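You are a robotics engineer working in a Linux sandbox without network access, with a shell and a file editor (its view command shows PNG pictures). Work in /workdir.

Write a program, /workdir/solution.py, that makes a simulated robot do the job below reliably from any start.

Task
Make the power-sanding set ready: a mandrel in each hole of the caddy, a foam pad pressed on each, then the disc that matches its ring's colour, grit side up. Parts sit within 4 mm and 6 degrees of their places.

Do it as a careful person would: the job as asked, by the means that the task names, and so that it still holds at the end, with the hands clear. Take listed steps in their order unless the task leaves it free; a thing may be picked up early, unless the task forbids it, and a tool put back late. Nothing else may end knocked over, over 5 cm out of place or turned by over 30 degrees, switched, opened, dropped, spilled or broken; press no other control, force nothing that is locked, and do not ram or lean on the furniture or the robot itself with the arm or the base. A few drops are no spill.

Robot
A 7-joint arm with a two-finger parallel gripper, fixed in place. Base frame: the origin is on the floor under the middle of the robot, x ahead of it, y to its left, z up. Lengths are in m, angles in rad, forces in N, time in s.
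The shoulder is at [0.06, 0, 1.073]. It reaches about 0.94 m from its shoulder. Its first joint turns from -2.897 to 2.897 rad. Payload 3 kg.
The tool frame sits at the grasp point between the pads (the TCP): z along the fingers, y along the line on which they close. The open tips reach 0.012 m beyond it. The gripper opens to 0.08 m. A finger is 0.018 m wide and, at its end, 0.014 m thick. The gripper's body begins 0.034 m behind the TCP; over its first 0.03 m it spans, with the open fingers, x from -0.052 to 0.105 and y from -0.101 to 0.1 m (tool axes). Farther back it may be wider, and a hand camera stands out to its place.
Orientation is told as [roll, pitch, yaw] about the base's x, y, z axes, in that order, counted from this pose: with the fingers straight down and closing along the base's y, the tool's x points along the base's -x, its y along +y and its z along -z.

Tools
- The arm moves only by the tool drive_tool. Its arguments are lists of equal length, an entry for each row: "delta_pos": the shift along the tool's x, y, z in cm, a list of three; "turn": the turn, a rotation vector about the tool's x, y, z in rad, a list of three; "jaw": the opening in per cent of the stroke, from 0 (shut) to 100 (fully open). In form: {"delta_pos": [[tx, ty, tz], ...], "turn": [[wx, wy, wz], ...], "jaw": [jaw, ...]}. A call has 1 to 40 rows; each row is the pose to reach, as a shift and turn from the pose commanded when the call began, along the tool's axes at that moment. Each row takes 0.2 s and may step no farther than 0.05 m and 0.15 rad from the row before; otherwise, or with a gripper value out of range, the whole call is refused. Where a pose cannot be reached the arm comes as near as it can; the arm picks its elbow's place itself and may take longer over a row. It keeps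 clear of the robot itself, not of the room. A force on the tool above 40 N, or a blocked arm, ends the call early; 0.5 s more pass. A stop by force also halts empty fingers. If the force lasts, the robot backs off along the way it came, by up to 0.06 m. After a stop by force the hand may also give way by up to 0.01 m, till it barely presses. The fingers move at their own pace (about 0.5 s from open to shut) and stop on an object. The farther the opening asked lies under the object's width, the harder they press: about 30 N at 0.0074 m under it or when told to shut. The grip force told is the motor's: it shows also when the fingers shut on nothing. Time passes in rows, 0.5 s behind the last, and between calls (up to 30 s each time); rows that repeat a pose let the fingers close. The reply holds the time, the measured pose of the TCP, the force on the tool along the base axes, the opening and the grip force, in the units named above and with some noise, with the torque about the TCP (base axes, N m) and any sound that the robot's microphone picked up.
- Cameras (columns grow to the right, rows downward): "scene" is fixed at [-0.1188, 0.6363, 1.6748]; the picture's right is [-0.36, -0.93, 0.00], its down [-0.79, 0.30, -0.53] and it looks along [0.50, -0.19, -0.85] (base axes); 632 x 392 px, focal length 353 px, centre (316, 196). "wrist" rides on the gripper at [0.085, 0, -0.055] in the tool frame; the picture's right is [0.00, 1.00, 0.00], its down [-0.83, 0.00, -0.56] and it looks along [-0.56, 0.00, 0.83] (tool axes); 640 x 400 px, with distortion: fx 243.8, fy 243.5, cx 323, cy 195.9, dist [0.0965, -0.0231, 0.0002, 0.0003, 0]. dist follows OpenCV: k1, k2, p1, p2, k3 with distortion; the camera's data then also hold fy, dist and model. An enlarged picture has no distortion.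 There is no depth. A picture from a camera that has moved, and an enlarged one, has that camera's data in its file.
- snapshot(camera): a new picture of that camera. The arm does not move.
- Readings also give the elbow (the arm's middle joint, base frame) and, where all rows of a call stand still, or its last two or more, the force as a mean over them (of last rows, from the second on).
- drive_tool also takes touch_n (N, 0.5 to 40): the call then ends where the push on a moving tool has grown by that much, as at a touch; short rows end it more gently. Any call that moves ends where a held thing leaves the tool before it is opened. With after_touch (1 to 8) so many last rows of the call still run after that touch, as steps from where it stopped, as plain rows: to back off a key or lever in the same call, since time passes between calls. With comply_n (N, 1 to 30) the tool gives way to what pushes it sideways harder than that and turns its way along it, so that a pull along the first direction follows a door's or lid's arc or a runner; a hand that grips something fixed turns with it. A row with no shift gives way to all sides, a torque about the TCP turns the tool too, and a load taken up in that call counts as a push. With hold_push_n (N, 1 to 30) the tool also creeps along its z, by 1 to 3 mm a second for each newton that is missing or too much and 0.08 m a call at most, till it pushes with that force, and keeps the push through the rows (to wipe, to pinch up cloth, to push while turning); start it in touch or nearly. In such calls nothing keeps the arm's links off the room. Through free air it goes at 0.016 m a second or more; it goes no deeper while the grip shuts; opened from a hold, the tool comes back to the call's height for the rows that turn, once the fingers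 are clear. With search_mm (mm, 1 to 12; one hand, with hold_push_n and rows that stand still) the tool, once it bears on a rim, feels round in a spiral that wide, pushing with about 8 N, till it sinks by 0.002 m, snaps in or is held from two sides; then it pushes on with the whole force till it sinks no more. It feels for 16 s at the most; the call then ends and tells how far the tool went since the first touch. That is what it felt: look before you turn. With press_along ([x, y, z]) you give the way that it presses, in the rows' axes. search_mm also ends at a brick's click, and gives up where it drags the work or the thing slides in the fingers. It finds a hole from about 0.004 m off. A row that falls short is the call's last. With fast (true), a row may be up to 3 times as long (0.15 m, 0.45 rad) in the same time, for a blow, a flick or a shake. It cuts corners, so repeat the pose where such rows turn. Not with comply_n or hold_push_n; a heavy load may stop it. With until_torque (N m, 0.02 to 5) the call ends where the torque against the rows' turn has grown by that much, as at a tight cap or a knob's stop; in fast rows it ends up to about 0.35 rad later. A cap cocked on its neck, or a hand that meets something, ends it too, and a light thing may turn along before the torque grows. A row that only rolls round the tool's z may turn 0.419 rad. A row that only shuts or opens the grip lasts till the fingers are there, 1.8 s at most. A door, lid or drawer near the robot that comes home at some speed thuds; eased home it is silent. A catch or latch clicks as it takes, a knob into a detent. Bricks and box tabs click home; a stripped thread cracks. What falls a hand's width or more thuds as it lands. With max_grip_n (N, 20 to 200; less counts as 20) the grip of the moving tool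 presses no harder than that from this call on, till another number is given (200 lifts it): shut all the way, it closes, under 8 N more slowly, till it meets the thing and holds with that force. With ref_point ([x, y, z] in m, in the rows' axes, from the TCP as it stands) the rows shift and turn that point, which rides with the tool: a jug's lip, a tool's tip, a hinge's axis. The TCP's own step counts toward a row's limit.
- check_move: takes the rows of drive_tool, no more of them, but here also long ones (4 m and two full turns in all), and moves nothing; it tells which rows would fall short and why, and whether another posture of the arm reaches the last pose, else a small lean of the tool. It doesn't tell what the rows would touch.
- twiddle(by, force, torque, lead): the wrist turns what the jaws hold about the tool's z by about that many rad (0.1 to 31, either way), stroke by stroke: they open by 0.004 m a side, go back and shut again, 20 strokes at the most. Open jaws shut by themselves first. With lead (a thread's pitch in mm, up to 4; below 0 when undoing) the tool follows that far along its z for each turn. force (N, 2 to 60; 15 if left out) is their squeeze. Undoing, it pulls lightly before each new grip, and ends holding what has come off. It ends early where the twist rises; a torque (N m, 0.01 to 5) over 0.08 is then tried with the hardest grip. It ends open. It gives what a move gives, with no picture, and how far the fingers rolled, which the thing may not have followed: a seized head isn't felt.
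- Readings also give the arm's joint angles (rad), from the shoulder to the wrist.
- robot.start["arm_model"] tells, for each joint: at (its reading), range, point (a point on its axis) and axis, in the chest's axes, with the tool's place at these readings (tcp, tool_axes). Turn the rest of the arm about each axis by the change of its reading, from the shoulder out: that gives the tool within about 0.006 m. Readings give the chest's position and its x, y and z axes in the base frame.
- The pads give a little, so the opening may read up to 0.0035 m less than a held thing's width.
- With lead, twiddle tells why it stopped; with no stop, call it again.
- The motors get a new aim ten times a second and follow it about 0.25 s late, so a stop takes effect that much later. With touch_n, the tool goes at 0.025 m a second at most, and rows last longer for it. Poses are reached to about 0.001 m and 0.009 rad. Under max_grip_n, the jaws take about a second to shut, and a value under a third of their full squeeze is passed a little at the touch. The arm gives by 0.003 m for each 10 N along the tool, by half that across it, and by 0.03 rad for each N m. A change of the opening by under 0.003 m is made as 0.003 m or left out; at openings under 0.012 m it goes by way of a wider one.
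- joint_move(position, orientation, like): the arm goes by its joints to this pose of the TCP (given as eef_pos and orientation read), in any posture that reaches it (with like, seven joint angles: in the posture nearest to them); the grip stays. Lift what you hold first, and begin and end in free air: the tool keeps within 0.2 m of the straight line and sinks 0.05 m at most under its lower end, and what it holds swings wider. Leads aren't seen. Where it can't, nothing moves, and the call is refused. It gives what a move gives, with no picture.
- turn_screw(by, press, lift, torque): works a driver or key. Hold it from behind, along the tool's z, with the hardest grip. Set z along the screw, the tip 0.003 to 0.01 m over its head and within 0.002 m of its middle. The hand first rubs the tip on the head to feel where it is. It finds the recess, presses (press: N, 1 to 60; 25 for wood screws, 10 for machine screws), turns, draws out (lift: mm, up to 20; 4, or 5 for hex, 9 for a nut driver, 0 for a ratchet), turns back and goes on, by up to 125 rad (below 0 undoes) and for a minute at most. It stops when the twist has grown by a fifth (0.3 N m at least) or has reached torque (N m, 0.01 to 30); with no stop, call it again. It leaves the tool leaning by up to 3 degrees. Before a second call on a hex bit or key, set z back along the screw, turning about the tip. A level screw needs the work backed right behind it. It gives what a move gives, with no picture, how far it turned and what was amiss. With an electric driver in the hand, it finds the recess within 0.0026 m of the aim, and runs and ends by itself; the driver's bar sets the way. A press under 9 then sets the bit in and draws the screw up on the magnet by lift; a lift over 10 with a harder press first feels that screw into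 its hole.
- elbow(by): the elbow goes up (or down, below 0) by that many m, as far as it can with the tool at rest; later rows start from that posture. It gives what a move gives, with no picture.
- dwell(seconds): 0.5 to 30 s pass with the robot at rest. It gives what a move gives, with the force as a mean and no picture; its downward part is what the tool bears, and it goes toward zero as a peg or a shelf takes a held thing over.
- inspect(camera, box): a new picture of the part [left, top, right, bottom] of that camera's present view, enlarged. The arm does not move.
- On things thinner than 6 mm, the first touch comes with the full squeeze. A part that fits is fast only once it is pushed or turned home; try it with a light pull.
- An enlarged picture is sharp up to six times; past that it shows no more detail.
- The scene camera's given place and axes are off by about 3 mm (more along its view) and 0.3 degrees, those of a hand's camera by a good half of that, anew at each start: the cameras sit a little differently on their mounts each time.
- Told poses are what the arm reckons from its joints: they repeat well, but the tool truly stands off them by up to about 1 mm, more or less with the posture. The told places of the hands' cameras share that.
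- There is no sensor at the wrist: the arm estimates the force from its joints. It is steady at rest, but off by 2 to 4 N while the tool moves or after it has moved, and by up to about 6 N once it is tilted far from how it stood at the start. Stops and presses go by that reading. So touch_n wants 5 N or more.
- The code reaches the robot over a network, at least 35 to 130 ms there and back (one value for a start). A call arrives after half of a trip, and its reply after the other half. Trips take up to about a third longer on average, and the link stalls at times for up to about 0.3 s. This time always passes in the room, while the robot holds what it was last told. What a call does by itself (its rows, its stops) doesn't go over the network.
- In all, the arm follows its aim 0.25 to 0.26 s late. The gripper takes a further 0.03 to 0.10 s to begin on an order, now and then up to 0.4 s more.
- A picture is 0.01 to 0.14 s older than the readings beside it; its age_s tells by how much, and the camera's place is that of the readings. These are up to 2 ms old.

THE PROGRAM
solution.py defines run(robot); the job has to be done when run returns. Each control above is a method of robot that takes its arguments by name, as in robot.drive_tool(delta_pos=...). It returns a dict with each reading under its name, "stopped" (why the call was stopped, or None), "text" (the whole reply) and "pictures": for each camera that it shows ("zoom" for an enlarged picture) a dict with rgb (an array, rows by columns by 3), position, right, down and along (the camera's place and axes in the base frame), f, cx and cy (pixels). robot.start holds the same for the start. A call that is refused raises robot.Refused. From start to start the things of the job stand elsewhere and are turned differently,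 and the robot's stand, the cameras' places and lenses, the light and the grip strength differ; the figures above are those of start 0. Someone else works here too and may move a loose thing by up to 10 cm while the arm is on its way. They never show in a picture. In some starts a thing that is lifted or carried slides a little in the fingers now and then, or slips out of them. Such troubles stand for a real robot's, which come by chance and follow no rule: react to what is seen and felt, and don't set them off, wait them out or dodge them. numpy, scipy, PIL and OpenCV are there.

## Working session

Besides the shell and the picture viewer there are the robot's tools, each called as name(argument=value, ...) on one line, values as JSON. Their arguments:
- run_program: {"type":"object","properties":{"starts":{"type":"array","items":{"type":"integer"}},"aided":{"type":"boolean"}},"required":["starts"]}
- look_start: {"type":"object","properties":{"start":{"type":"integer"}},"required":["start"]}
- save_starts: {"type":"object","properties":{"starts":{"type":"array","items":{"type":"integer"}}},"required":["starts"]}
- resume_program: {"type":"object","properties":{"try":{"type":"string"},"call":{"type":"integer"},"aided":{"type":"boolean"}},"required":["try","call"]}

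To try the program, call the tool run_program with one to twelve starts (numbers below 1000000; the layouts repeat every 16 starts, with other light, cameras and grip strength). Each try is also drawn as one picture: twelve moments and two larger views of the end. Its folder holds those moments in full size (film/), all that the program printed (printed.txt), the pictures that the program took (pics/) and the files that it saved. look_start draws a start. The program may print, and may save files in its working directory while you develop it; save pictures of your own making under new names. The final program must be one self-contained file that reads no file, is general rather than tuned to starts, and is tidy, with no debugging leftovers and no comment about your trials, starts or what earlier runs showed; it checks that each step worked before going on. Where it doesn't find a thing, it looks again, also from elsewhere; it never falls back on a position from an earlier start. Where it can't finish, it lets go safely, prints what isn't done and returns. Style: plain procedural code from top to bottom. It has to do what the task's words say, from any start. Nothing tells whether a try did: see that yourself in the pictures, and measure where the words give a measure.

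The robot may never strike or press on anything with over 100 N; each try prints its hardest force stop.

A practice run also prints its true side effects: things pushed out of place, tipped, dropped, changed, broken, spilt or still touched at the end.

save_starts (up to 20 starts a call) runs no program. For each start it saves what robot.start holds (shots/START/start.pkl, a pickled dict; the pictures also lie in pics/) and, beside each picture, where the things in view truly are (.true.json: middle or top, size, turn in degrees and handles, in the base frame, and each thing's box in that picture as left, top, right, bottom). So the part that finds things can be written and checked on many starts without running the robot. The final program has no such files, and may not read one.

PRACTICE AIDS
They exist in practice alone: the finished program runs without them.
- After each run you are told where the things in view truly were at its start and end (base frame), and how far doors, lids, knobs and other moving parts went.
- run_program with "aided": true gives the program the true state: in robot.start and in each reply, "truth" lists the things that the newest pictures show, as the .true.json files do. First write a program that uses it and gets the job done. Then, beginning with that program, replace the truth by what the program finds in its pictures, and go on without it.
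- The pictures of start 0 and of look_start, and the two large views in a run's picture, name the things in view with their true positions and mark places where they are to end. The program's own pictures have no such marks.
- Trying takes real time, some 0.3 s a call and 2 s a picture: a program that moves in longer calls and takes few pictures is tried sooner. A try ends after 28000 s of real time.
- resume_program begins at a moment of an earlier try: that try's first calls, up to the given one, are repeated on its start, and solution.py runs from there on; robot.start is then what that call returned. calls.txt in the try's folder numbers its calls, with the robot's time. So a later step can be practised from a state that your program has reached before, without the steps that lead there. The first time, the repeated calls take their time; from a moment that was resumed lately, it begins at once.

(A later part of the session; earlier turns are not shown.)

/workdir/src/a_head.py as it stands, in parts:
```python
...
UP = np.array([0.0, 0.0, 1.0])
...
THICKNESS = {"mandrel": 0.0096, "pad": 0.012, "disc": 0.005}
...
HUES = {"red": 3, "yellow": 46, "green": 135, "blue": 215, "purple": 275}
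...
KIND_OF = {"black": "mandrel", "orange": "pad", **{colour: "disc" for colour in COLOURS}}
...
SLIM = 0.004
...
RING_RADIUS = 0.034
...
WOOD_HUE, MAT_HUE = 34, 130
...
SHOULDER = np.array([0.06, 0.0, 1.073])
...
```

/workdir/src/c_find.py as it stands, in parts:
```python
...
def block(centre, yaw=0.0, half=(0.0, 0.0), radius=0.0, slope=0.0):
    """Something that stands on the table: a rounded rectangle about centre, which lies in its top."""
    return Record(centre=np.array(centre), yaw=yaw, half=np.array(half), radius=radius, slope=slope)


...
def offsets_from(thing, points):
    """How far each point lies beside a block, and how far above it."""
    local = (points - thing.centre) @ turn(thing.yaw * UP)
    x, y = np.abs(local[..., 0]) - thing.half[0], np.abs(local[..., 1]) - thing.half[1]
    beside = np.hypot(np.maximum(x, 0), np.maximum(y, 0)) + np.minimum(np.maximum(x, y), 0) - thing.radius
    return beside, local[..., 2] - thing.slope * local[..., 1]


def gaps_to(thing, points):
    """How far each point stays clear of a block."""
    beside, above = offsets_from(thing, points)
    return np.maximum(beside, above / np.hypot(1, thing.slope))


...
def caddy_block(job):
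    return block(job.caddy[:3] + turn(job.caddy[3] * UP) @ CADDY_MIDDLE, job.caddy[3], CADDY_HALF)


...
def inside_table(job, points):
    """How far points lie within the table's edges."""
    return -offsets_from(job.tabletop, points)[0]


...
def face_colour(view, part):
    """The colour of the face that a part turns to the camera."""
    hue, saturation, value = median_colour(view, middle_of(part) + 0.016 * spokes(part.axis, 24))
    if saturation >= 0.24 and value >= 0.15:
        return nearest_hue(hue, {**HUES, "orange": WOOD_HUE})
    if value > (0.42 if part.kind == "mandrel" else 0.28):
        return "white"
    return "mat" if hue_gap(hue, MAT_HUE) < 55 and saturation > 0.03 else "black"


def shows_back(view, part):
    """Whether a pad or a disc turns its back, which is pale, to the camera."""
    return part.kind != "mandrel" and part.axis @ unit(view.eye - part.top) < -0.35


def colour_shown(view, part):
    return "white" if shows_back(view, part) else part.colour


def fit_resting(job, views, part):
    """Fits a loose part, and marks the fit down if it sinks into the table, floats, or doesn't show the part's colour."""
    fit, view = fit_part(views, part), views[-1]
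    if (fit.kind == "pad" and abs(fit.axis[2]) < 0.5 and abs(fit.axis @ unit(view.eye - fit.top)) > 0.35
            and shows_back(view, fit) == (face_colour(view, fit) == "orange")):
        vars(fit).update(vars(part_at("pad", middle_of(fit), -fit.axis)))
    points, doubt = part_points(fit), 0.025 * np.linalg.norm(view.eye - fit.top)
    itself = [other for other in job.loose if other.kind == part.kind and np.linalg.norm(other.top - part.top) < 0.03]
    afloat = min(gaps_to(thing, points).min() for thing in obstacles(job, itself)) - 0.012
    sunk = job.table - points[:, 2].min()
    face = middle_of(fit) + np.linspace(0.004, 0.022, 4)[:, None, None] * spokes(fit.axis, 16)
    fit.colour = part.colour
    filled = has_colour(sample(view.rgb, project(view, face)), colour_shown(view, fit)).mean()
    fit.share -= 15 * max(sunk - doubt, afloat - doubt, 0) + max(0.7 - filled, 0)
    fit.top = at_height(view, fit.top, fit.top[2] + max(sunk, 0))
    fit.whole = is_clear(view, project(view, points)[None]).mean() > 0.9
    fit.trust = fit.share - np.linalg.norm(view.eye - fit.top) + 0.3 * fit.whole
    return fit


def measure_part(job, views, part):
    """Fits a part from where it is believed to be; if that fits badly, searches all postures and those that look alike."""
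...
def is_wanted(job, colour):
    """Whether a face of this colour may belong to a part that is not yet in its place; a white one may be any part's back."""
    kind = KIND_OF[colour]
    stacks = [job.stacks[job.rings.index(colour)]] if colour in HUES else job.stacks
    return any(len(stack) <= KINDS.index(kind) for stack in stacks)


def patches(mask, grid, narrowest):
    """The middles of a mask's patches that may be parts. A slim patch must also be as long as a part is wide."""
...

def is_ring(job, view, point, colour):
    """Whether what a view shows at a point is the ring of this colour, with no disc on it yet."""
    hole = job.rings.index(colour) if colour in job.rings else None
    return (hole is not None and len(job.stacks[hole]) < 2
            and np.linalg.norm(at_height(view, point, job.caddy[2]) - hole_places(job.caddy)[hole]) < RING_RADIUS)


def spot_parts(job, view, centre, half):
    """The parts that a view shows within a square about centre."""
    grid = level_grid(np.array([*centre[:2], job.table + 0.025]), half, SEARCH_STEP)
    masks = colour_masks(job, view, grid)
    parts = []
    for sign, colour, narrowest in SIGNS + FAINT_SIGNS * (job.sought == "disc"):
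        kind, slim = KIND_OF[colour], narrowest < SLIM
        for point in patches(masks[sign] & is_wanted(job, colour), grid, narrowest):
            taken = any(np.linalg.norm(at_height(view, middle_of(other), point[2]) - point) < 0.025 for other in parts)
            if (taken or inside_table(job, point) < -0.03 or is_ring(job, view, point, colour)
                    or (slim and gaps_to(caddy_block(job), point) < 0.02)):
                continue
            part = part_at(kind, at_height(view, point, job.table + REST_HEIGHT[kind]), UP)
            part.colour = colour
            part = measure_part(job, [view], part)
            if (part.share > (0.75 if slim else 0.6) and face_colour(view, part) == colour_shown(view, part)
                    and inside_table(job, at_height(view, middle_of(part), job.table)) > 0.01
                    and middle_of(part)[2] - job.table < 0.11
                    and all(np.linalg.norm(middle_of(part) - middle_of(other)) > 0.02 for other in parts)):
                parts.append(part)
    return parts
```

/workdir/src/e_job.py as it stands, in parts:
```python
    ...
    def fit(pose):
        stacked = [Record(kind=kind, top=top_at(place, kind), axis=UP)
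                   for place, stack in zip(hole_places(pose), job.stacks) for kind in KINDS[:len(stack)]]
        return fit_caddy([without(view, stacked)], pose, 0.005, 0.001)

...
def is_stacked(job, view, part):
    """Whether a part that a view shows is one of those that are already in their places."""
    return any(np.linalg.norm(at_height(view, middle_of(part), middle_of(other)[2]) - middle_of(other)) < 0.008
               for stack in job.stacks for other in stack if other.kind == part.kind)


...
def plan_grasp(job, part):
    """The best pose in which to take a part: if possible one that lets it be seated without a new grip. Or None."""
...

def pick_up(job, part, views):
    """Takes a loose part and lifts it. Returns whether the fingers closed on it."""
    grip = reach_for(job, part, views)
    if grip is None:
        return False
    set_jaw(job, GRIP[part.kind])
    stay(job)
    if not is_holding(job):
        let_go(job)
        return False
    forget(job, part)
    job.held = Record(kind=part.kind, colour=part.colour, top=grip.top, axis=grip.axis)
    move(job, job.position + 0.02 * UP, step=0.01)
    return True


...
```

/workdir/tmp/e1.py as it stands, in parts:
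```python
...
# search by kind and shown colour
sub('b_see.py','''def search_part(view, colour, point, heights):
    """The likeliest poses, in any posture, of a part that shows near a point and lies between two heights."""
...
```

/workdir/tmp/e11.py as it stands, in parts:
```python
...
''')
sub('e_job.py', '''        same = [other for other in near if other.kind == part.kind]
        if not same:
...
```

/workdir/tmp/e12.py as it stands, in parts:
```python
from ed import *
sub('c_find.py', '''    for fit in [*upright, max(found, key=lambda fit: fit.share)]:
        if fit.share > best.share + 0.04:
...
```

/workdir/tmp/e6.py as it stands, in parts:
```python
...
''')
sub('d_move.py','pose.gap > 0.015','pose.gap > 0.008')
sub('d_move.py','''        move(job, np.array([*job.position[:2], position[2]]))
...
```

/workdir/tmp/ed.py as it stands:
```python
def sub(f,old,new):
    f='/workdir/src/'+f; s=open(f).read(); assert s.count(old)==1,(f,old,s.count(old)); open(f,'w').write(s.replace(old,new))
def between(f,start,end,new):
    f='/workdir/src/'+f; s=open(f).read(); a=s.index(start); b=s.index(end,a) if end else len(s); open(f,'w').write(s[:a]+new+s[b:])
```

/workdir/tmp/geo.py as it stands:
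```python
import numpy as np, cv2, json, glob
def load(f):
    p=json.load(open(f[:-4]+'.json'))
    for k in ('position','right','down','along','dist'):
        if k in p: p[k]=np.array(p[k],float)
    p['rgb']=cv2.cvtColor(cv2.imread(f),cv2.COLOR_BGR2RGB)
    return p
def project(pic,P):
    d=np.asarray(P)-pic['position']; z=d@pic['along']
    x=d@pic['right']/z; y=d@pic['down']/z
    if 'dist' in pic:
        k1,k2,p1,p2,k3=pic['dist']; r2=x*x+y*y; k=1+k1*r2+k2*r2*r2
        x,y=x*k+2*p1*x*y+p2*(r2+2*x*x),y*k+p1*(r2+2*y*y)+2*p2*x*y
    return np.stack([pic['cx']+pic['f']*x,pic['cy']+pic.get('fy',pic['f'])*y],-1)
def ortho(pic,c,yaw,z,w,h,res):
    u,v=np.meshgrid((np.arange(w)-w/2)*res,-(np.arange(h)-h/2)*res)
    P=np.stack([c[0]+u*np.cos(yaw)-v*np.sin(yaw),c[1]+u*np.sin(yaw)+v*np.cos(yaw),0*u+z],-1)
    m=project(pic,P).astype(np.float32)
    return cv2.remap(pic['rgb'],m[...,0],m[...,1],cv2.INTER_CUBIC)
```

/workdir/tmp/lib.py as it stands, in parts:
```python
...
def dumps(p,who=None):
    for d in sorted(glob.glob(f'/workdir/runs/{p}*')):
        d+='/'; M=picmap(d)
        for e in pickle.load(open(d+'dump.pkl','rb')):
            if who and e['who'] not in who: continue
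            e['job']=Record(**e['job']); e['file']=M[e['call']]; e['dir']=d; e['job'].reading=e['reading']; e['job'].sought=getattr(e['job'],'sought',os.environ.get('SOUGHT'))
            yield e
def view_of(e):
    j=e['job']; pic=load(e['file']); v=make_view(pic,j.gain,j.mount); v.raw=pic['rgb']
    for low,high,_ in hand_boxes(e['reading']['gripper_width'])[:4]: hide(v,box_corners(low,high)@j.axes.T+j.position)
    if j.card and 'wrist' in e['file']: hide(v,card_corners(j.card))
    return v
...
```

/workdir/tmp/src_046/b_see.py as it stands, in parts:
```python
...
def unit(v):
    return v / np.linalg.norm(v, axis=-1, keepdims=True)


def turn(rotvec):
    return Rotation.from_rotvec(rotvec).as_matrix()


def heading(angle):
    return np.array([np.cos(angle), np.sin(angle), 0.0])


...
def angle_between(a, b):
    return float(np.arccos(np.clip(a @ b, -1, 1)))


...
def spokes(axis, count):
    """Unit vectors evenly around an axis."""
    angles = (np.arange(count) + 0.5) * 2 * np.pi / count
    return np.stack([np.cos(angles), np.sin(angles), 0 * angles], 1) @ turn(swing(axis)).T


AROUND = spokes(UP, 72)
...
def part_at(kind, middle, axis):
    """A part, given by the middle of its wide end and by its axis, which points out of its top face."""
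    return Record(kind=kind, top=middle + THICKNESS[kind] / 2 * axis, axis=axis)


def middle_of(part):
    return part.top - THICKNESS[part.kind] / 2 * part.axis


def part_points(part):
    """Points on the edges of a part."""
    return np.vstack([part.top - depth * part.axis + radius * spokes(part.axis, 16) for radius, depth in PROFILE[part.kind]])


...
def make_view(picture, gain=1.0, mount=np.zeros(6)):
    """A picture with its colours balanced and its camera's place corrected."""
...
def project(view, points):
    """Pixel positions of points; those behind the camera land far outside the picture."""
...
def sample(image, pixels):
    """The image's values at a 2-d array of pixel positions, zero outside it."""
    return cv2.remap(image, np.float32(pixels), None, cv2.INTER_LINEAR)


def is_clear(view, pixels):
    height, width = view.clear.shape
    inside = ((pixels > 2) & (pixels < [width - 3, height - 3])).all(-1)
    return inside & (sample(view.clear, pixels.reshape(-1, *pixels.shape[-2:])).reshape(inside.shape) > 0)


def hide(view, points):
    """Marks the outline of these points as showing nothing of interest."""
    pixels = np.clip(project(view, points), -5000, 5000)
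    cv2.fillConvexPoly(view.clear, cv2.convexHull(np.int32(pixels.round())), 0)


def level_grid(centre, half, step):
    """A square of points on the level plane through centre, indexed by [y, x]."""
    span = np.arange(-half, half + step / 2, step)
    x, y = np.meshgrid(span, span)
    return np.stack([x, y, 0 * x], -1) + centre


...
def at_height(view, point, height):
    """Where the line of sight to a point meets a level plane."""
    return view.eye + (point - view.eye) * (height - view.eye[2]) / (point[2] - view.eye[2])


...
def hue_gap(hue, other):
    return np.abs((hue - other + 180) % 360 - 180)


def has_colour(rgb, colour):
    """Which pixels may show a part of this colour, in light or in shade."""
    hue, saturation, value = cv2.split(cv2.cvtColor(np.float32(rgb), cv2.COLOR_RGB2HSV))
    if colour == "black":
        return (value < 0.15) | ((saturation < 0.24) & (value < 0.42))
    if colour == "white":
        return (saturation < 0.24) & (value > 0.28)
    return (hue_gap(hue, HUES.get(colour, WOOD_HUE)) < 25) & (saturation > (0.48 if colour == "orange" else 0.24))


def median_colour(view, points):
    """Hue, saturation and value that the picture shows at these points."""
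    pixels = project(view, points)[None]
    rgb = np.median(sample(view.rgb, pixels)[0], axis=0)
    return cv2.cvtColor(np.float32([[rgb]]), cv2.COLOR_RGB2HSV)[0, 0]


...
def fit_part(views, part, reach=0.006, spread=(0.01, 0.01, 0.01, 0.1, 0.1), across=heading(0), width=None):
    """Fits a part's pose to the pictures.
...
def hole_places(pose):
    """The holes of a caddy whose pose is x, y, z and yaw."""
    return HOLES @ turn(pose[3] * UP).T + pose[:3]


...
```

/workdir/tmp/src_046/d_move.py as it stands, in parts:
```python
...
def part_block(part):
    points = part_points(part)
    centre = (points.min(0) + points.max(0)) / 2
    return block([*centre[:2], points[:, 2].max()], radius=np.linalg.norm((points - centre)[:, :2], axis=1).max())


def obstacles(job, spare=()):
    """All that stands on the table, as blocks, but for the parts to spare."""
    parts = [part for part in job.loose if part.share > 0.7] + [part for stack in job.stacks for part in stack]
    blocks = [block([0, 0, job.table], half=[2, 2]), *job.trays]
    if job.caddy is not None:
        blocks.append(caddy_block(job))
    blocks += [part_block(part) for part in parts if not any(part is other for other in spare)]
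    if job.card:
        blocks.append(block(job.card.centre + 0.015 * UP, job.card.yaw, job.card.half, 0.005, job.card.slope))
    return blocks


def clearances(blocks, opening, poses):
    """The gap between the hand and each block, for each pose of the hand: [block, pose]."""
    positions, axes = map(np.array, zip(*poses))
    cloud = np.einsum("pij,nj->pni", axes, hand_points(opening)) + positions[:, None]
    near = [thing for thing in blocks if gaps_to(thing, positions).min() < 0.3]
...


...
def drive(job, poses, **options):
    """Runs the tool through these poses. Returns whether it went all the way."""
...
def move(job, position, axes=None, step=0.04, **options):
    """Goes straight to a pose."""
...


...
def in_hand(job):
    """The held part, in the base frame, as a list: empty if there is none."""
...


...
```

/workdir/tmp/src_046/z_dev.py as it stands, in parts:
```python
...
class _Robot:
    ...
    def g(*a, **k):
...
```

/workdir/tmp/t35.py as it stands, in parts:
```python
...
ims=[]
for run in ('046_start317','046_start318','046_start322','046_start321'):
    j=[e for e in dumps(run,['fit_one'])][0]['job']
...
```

```bash
cd /workdir/tmp && cat > t36.py <<'EOF'
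from lib import *
E={e['call']:e for e in dumps('047_start330')}
for n in (535,539,541,569,599,630):
    e=E[n]; j=e['job']; v=view_of(e)
    P=[p for p in j.loose if p.kind=='pad' and np.linalg.norm(p.top-[.799,.099,.765])<.03]
    if not P: continue
    p=P[0]; f=fit_part([v],p); g=measure_part(j,[v],p)
    print(n,'raw %.2f'%f.share,'measure %.2f'%g.share,'back',shows_back(v,f),median_colour(v,middle_of(f)+.016*spokes(f.axis,24)),face_colour(v,f),'wood',median_colour(v,np.array([.799,.099,.74])+.045*spokes(UP,24)))
# colours of pad faces in all close looks
S=[]
for e in dumps('04[67]',['reach_for','fit_one']):
    if 'zoom' not in e['file']: continue
    j=e['job']; pic=load(e['file']); v=make_view(pic,j.gain,j.mount)
    for p in j.loose:
        if p.kind=='pad' and p.share>.85 and np.linalg.norm(project(v,p.top)-v.centre*0-np.array(v.clear.shape[::-1])/2)<60 and not shows_back(v,p): S.append(median_colour(v,middle_of(p)+.016*spokes(p.axis,24)))
print(len(S),np.percentile(S,[0,1,3,10,50,100],axis=0))
EOF
python3 t36.py
```

```text
535 raw 0.90 measure 0.90 back False [31.16  0.64  0.39] orange wood [33.89  0.37  0.44]
539 raw 0.97 measure 0.97 back True [34.64  0.24  0.41] white wood [34.16  0.39  0.4 ]
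541 raw 0.89 measure 0.24 back True [35.37  0.29  0.33] orange wood [34.64  0.33  0.34]
569 raw 0.91 measure 0.25 back True [36.28  0.29  0.34] orange wood [38.16  0.35  0.35]
599 raw 0.97 measure 0.54 back True [34.    0.25  0.39] orange wood [33.91  0.39  0.38]
630 raw 0.97 measure 0.54 back True [34.16  0.25  0.38] orange wood [33.99  0.39  0.38]
538 [[ 30.35   0.04   0.18]
 [ 30.92   0.42   0.28]
 [ 31.2    0.56   0.32]
 [ 31.52   0.57   0.36]
 [ 32.13   0.59   0.51]
 [132.62   0.68   0.8 ]]
```

```bash
cd /workdir/tmp && cat > e13.py <<'EOF'
from ed import *
between('b_see.py', 'def has_colour(', 'def median_colour(', '''def is_grey(hue, saturation):
    """Whether a colour is grey, or only tinged by the light that the table throws back."""
    return saturation < np.where(hue_gap(hue, WOOD_HUE) < 10, 0.32, 0.24)


def has_colour(rgb, colour):
    """Which pixels may show a part of this colour, in light or in shade."""
    hue, saturation, value = cv2.split(cv2.cvtColor(np.float32(rgb), cv2.COLOR_RGB2HSV))
    if colour == "black":
        return (value < 0.15) | (is_grey(hue, saturation) & (value < 0.42))
    if colour == "white":
        return is_grey(hue, saturation) & (value > 0.24)
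    return (hue_gap(hue, HUES.get(colour, WOOD_HUE)) < 25) & (saturation > (0.48 if colour == "orange" else 0.24))


''')
sub('c_find.py', '''    if saturation >= 0.24 and value >= 0.15:
''', '''    if value >= 0.15 and not is_grey(hue, saturation):
''')
sub('c_find.py', '''    if (fit.kind == "pad" and abs(fit.axis[2]) < 0.5 and abs(fit.axis @ unit(view.eye - fit.top)) > 0.35
            and shows_back(view, fit) == (face_colour(view, fit) == "orange")):
        vars(fit).update(vars(part_at("pad", middle_of(fit), -fit.axis)))
''', '''    face = middle_of(fit) + np.linspace(0.004, 0.022, 4)[:, None, None] * spokes(fit.axis, 16)
    face = sample(view.rgb, project(view, face))
    if (fit.kind == "pad" and abs(fit.axis[2]) < 0.5 and abs(fit.axis @ unit(view.eye - fit.top)) > 0.35
            and shows_back(view, fit) == (has_colour(face, "orange").mean() > 0.5)):
        vars(fit).update(vars(part_at("pad", middle_of(fit), -fit.axis)))
''')
sub('c_find.py', '''    face = middle_of(fit) + np.linspace(0.004, 0.022, 4)[:, None, None] * spokes(fit.axis, 16)
    fit.colour = part.colour
    filled = has_colour(sample(view.rgb, project(view, face)), colour_shown(view, fit)).mean()
''', '''    fit.colour = part.colour
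    filled = has_colour(face, colour_shown(view, fit)).mean()
''')
between('c_find.py', 'def is_ring(', 'def spot_parts(', '''def stacked_parts(job):
    return [part for stack in job.stacks for part in stack]


def behind(view, grid, clouds):
    """The cells of a grid that a view shows behind any of these clouds of points."""
    view = Record(**{**vars(view), "clear": np.ones_like(view.clear)})
    for points in clouds:
        hide(view, points)
    return ~is_clear(view, project(view, grid))


def accounted_for(job, view, grid, colour):
    """The cells in which a view shows a ring of this colour, or a part of this colour that is in its place."""
    cells = behind(view, grid, [part_points(part) for part in stacked_parts(job) if part.colour == colour])
    if colour in job.rings:
        ring = hole_places(job.caddy)[job.rings.index(colour)] + (RING_RADIUS + 0.002) * AROUND
        cells |= behind(view, grid, [ring]) & ~behind(view, grid, map(part_points, stacked_parts(job)))
    return cells


''')
sub('c_find.py', '''        kind, slim = KIND_OF[colour], narrowest < SLIM
        for point in patches(masks[sign] & is_wanted(job, colour), grid, narrowest):
            taken = any(np.linalg.norm(at_height(view, middle_of(other), point[2]) - point) < 0.025 for other in parts)
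            if (taken or inside_table(job, point) < -0.03 or is_ring(job, view, point, colour)
                    or (slim and gaps_to(caddy_block(job), point) < 0.02)):
                continue
''', '''        if not is_wanted(job, colour):
            continue
        kind, slim = KIND_OF[colour], narrowest < SLIM
        for point in patches(masks[sign] & ~accounted_for(job, view, grid, colour), grid, narrowest):
            taken = any(np.linalg.norm(at_height(view, middle_of(other), point[2]) - point) < 0.025 for other in parts)
            if taken or inside_table(job, point) < -0.03 or (slim and gaps_to(caddy_block(job), point) < 0.02):
                continue
''')
sub('d_move.py', '''[part for part in job.loose if part.share > 0.7] + [part for stack in job.stacks for part in stack]''',
    '''[part for part in job.loose if part.share > 0.7 and is_wanted(job, part.colour)] + stacked_parts(job)''')
sub('e_job.py', '''               for stack in job.stacks for other in stack if other.kind == part.kind)''', '''               for other in stacked_parts(job) if other.kind == part.kind)''')
sub('e_job.py', '''def pick_up(job, part, views):''', '''def draw_out(job):
    """If the held part reaches under a mandrel's head, draws it out sideways, so that it won't lift the mandrel."""
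    heads = [block(stack[0].top - THICKNESS["mandrel"] * UP, radius=0.027) for stack in job.stacks if stack]
    stacks, points = [part_block(part) for part in stacked_parts(job)], part_points(in_hand(job)[0])
    shifts = sorted(level_grid(0.002 * UP, 0.045, 0.005).reshape(-1, 3), key=np.linalg.norm)
    for index, shift in enumerate(shifts):
        if all(gaps_to(head, points + shift).min() > 0 for head in heads):
            way = [(job.position + 0.002 * UP + share * shift * [1, 1, 0], job.axes) for share in np.linspace(0, 1, 9)]
            if index == 0:
                return
            if clearances(stacks, job.reading["gripper_width"], way).min() > -0.002:
                drive(job, way)
                return


def pick_up(job, part, views):''')
sub('e_job.py', '''    move(job, job.position + 0.02 * UP, step=0.01)
    return True
''', '''    draw_out(job)
    move(job, job.position + 0.02 * UP, step=0.01)
    return True
''')
EOF
python3 e13.py; python3 t36.py | head -6; cat > t37.py <<'EOF'
from lib import *
from multiprocessing import Pool
cv2.setNumThreads(1)
# phantoms in looks over a caddy that already holds stacks
TR={'mandrel': 'sanding mandrel', 'pad': 'foam pad', 'disc': 'abrasive disc'}
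E=[e for r in sys.argv[1:] for e in list(dumps(r,['look_round','overview']))[9::3] if any(e['job'].stacks)]
def one(k):
    e=E[k]; j=e['job']; v=view_of(e); out=[]
    for q in spot_parts(j,v,j.caddy,.17):
        if is_stacked(j,v,q) or gaps_to(caddy_block(j),middle_of(q)-UP)>.03: continue
        d=min([np.linalg.norm(middle_of(q)-t['centre']) for t in e['truth'] if t['name']==TR[q.kind] and not any(np.linalg.norm((s.top-t['centre'])[:2])<.005 and s.kind==q.kind for s in stacked_parts(j))]+[1])
        out.append('%s%s s%.2f t%.0f %s'%('F ' if d>.03 else 'ok ',q.colour,q.share,np.degrees(angle_between(q.axis,UP)),np.int32(middle_of(q)*1e3)))
    return '%s %d %s'%(e['dir'][-4:],e['call'],out) if out else None
R=Pool(2).map(one,range(len(E))); print(len(R)); print('\n'.join(r for r in R if r))
EOF
time python3 t37.py 047_start328 047_start329 047_start330 047_start333 047_start334 046
```

```text
535 raw 0.90 measure 0.90 back False [31.16  0.64  0.39] orange wood [33.89  0.37  0.44]
539 raw 0.97 measure 0.97 back True [34.64  0.24  0.41] white wood [34.16  0.39  0.4 ]
541 raw 0.89 measure 0.89 back True [35.37  0.29  0.33] white wood [34.64  0.33  0.34]
569 raw 0.91 measure 0.91 back True [36.28  0.29  0.34] white wood [38.16  0.35  0.35]
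599 raw 0.97 measure 0.97 back True [34.    0.25  0.39] white wood [33.91  0.39  0.38]
630 raw 0.97 measure 0.97 back True [34.16  0.25  0.38] white wood [33.99  0.39  0.38]
77
328/ 318 ['ok black s0.98 t4 [549 327 814]']
328/ 605 ['ok orange s0.90 t25 [592 151 755]']
328/ 755 ['ok yellow s0.90 t65 [642 246 763]']
328/ 1056 ['F white s0.88 t65 [560 272 800]']
329/ 305 ['ok orange s0.98 t5 [561 319 793]']
329/ 789 ['ok red s0.92 t62 [525 505 763]']
330/ 591 ['F orange s0.68 t30 [435 271 757]']
333/ 280 ['F black s0.98 t5 [376 379 814]']
333/ 382 ['ok orange s1.00 t8 [496 488 794]']
333/ 633 ['ok green s0.91 t2 [482 542 810]']
334/ 176 ['ok black s0.97 t21 [630 156 788]']
334/ 485 ['ok orange s0.94 t33 [597  33 793]']
real	0m18.451s
user	0m32.757s
sys	0m0.299s
```

```bash
cd /workdir/tmp && cat > e14.py <<'EOF'
from ed import *
between('e_job.py', 'def draw_out(', 'def pick_up(', '''def draw_out(job):
    """If the held part reaches under a mandrel's head, draws it out sideways, so that it won't lift the mandrel."""
    def is_free(shift):
        return all(gaps_to(head, points + shift).min() > 0 for head in heads)

    heads = [block(stack[0].top - THICKNESS["mandrel"] * UP, radius=0.027) for stack in job.stacks if stack]
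    points, stacks = part_points(in_hand(job)[0]), [part_block(part) for part in stacked_parts(job)]
    if is_free(0.0):
        return
    for shift in filter(is_free, sorted(level_grid(np.zeros(3), 0.045, 0.005).reshape(-1, 3), key=np.linalg.norm)):
        way = [(job.position + 0.002 * UP + share * shift, job.axes) for share in np.linspace(0, 1, 9)]
        if clearances(stacks, job.reading["gripper_width"], way).min() > -0.002:
            drive(job, way)
            return


''')
EOF
python3 e14.py; cat res.py x1.py x2.py; cat > t38.py <<'EOF'
from lib import *
from multiprocessing import Pool
cv2.setNumThreads(1)
rng=np.random.default_rng(0)
def job_at(run,n):
    j=[e for e in dumps(run,['fit_one']) if sum(map(len,e['job'].stacks))==n][0]['job']; j.out_of_reach=[]; return j
J={n:job_at('046_start322',n) for n in (5,11,17)}
cases=[]
j=J[5]
for r in (.7,.76,.8,.83,.86,.89):
    for k in range(12):
        a=k*np.pi/6; ax=np.sin(1.035)*heading(1.25+a)+np.cos(1.035)*UP
        p=part_at('mandrel',np.array([*(SHOULDER+r*heading(1.25))[:2],.7625]),ax); p.colour='black'; cases.append((5,'r%.2f'%r,p))
for n,kind in ((11,'pad'),(17,'disc')):
    j=J[n]; c=0
    while c<30:
        m=j.caddy[:3]+turn(j.caddy[3]*UP)@[rng.uniform(-.11,.11),rng.uniform(-.09,.08),THICKNESS[kind]/2]
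        if np.linalg.norm((hole_places(j.caddy)-m)[:,:2],axis=1).min()<(.046 if kind=='pad' else .034): continue
        p=part_at(kind,m,UP); p.colour='orange' if kind=='pad' else j.rings[[len(s) for s in j.stacks].index(2)]; cases.append((n,kind+' on caddy',p)); c+=1
    c=0
    while c<20:
        m=np.array([*j.caddy[:2],j.table+THICKNESS[kind]/2])+[rng.uniform(-.2,.2),rng.uniform(-.2,.2),0]
        if not .026<offsets_from(caddy_block(j),m)[0]<.04 or min(offsets_from(t,m)[0] for t in j.trays+[j.card])<.026: continue
        p=part_at(kind,m,UP); p.colour='orange' if kind=='pad' else j.rings[[len(s) for s in j.stacks].index(2)]; cases.append((n,kind+' by caddy',p)); c+=1
def one(k):
    n,name,p=cases[k]; j=J[n]; j.loose=[]; g=plan_grasp(j,p); return name,'-' if g is None else '%.0f'%min(g.cost,9)
R=Pool(2).map(one,range(len(cases)))
for name in dict(R): print(name,' '.join(c for n,c in R if n==name))
EOF
time python3 t38.py
```

```text
import glob as _glob
def _resume(robot, folder, call):
    entry = [e for e in _pk.load(open('/workdir/runs/%s/dump.pkl' % folder, 'rb')) if e['call'] <= call][-1]
    robot.start['arm_model'] = _pk.load(open(_glob.glob('/workdir/shots/*/start.pkl')[0], 'rb'))['arm_model']
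    job = Record(**entry['job']); job.robot = robot; job.held = None; job.jaw = OPEN
    note(job, robot.start); set_jaw(job, OPEN)
    job.camera = make_view(robot.snapshot(camera='wrist')['pictures']['wrist'])
    job.camera.eye, job.camera.axes = (job.camera.eye - job.position) @ job.axes, job.camera.axes @ job.axes
    return job
def _run(robot):
    job = _resume(robot, '043_start213', 212)
    p = np.array([.2715, .526, .766])
    for prefer in (-1.0, 0.9, 2.8):
        look_from(job, p, 0.24, -0.15, prefer); look(job)
        look_from(job, p, 0.19, 0, prefer); look(job); look(job, p, .055)
        look_from(job, p, 0.14, 0.4, prefer); look(job, p, .048)
def _run(robot):
    job = _resume(robot, '043_start213', 213)
    fit_all(job, 'mandrel')
r0.70 2 2 1 2 4 3 2 2 2 2 3 4
r0.76 2 8 3 2 2 2 2 2 2 2 2 2
r0.80 4 9 5 2 2 1 2 2 2 2 2 3
r0.83 9 9 9 5 2 1 1 2 2 3 4 9
r0.86 9 9 9 9 3 1 1 2 3 5 9 9
r0.89 9 - - - - 2 2 - - - - 9
pad on caddy 1 6 3 2 3 2 2 1 3 1 2 9 1 4 2 2 8 2 5 1 2 4 5 5 8 8 6 4 3 8
pad by caddy 1 2 1 1 2 1 1 1 4 1 1 1 1 1 2 - 1 - 1 2
disc on caddy 1 3 2 5 - 9 4 5 9 4 5 - 4 9 4 2 7 6 9 7 6 1 6 2 3 4 4 9 - 3
disc by caddy - 3 2 3 5 2 2 - - 3 - 2 2 2 - 2 2 2 - 2
real	0m56.854s
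user	1m50.278s
sys	0m0.143s
```

```bash
cd /workdir && ls && wc -l src/*.py && cat build.sh
```

```text
build.sh
pics
runs
shots
solution.py
src
start0
tmp
   71 src/a_head.py
  380 src/b_see.py
  278 src/c_find.py
  290 src/d_move.py
  649 src/e_job.py
  123 src/z_dev.py
 1791 total
#!/bin/sh
# ./build.sh dev -> with logging appendix;  ./build.sh -> final program
cd /workdir
if [ "$1" = dev ]; then cat src/[a-y]_*.py src/z_dev.py $2 > solution.py; else cat src/[a-y]_*.py > solution.py; fi
python3 -m py_compile solution.py && rm -rf __pycache__ && wc -l solution.py
```

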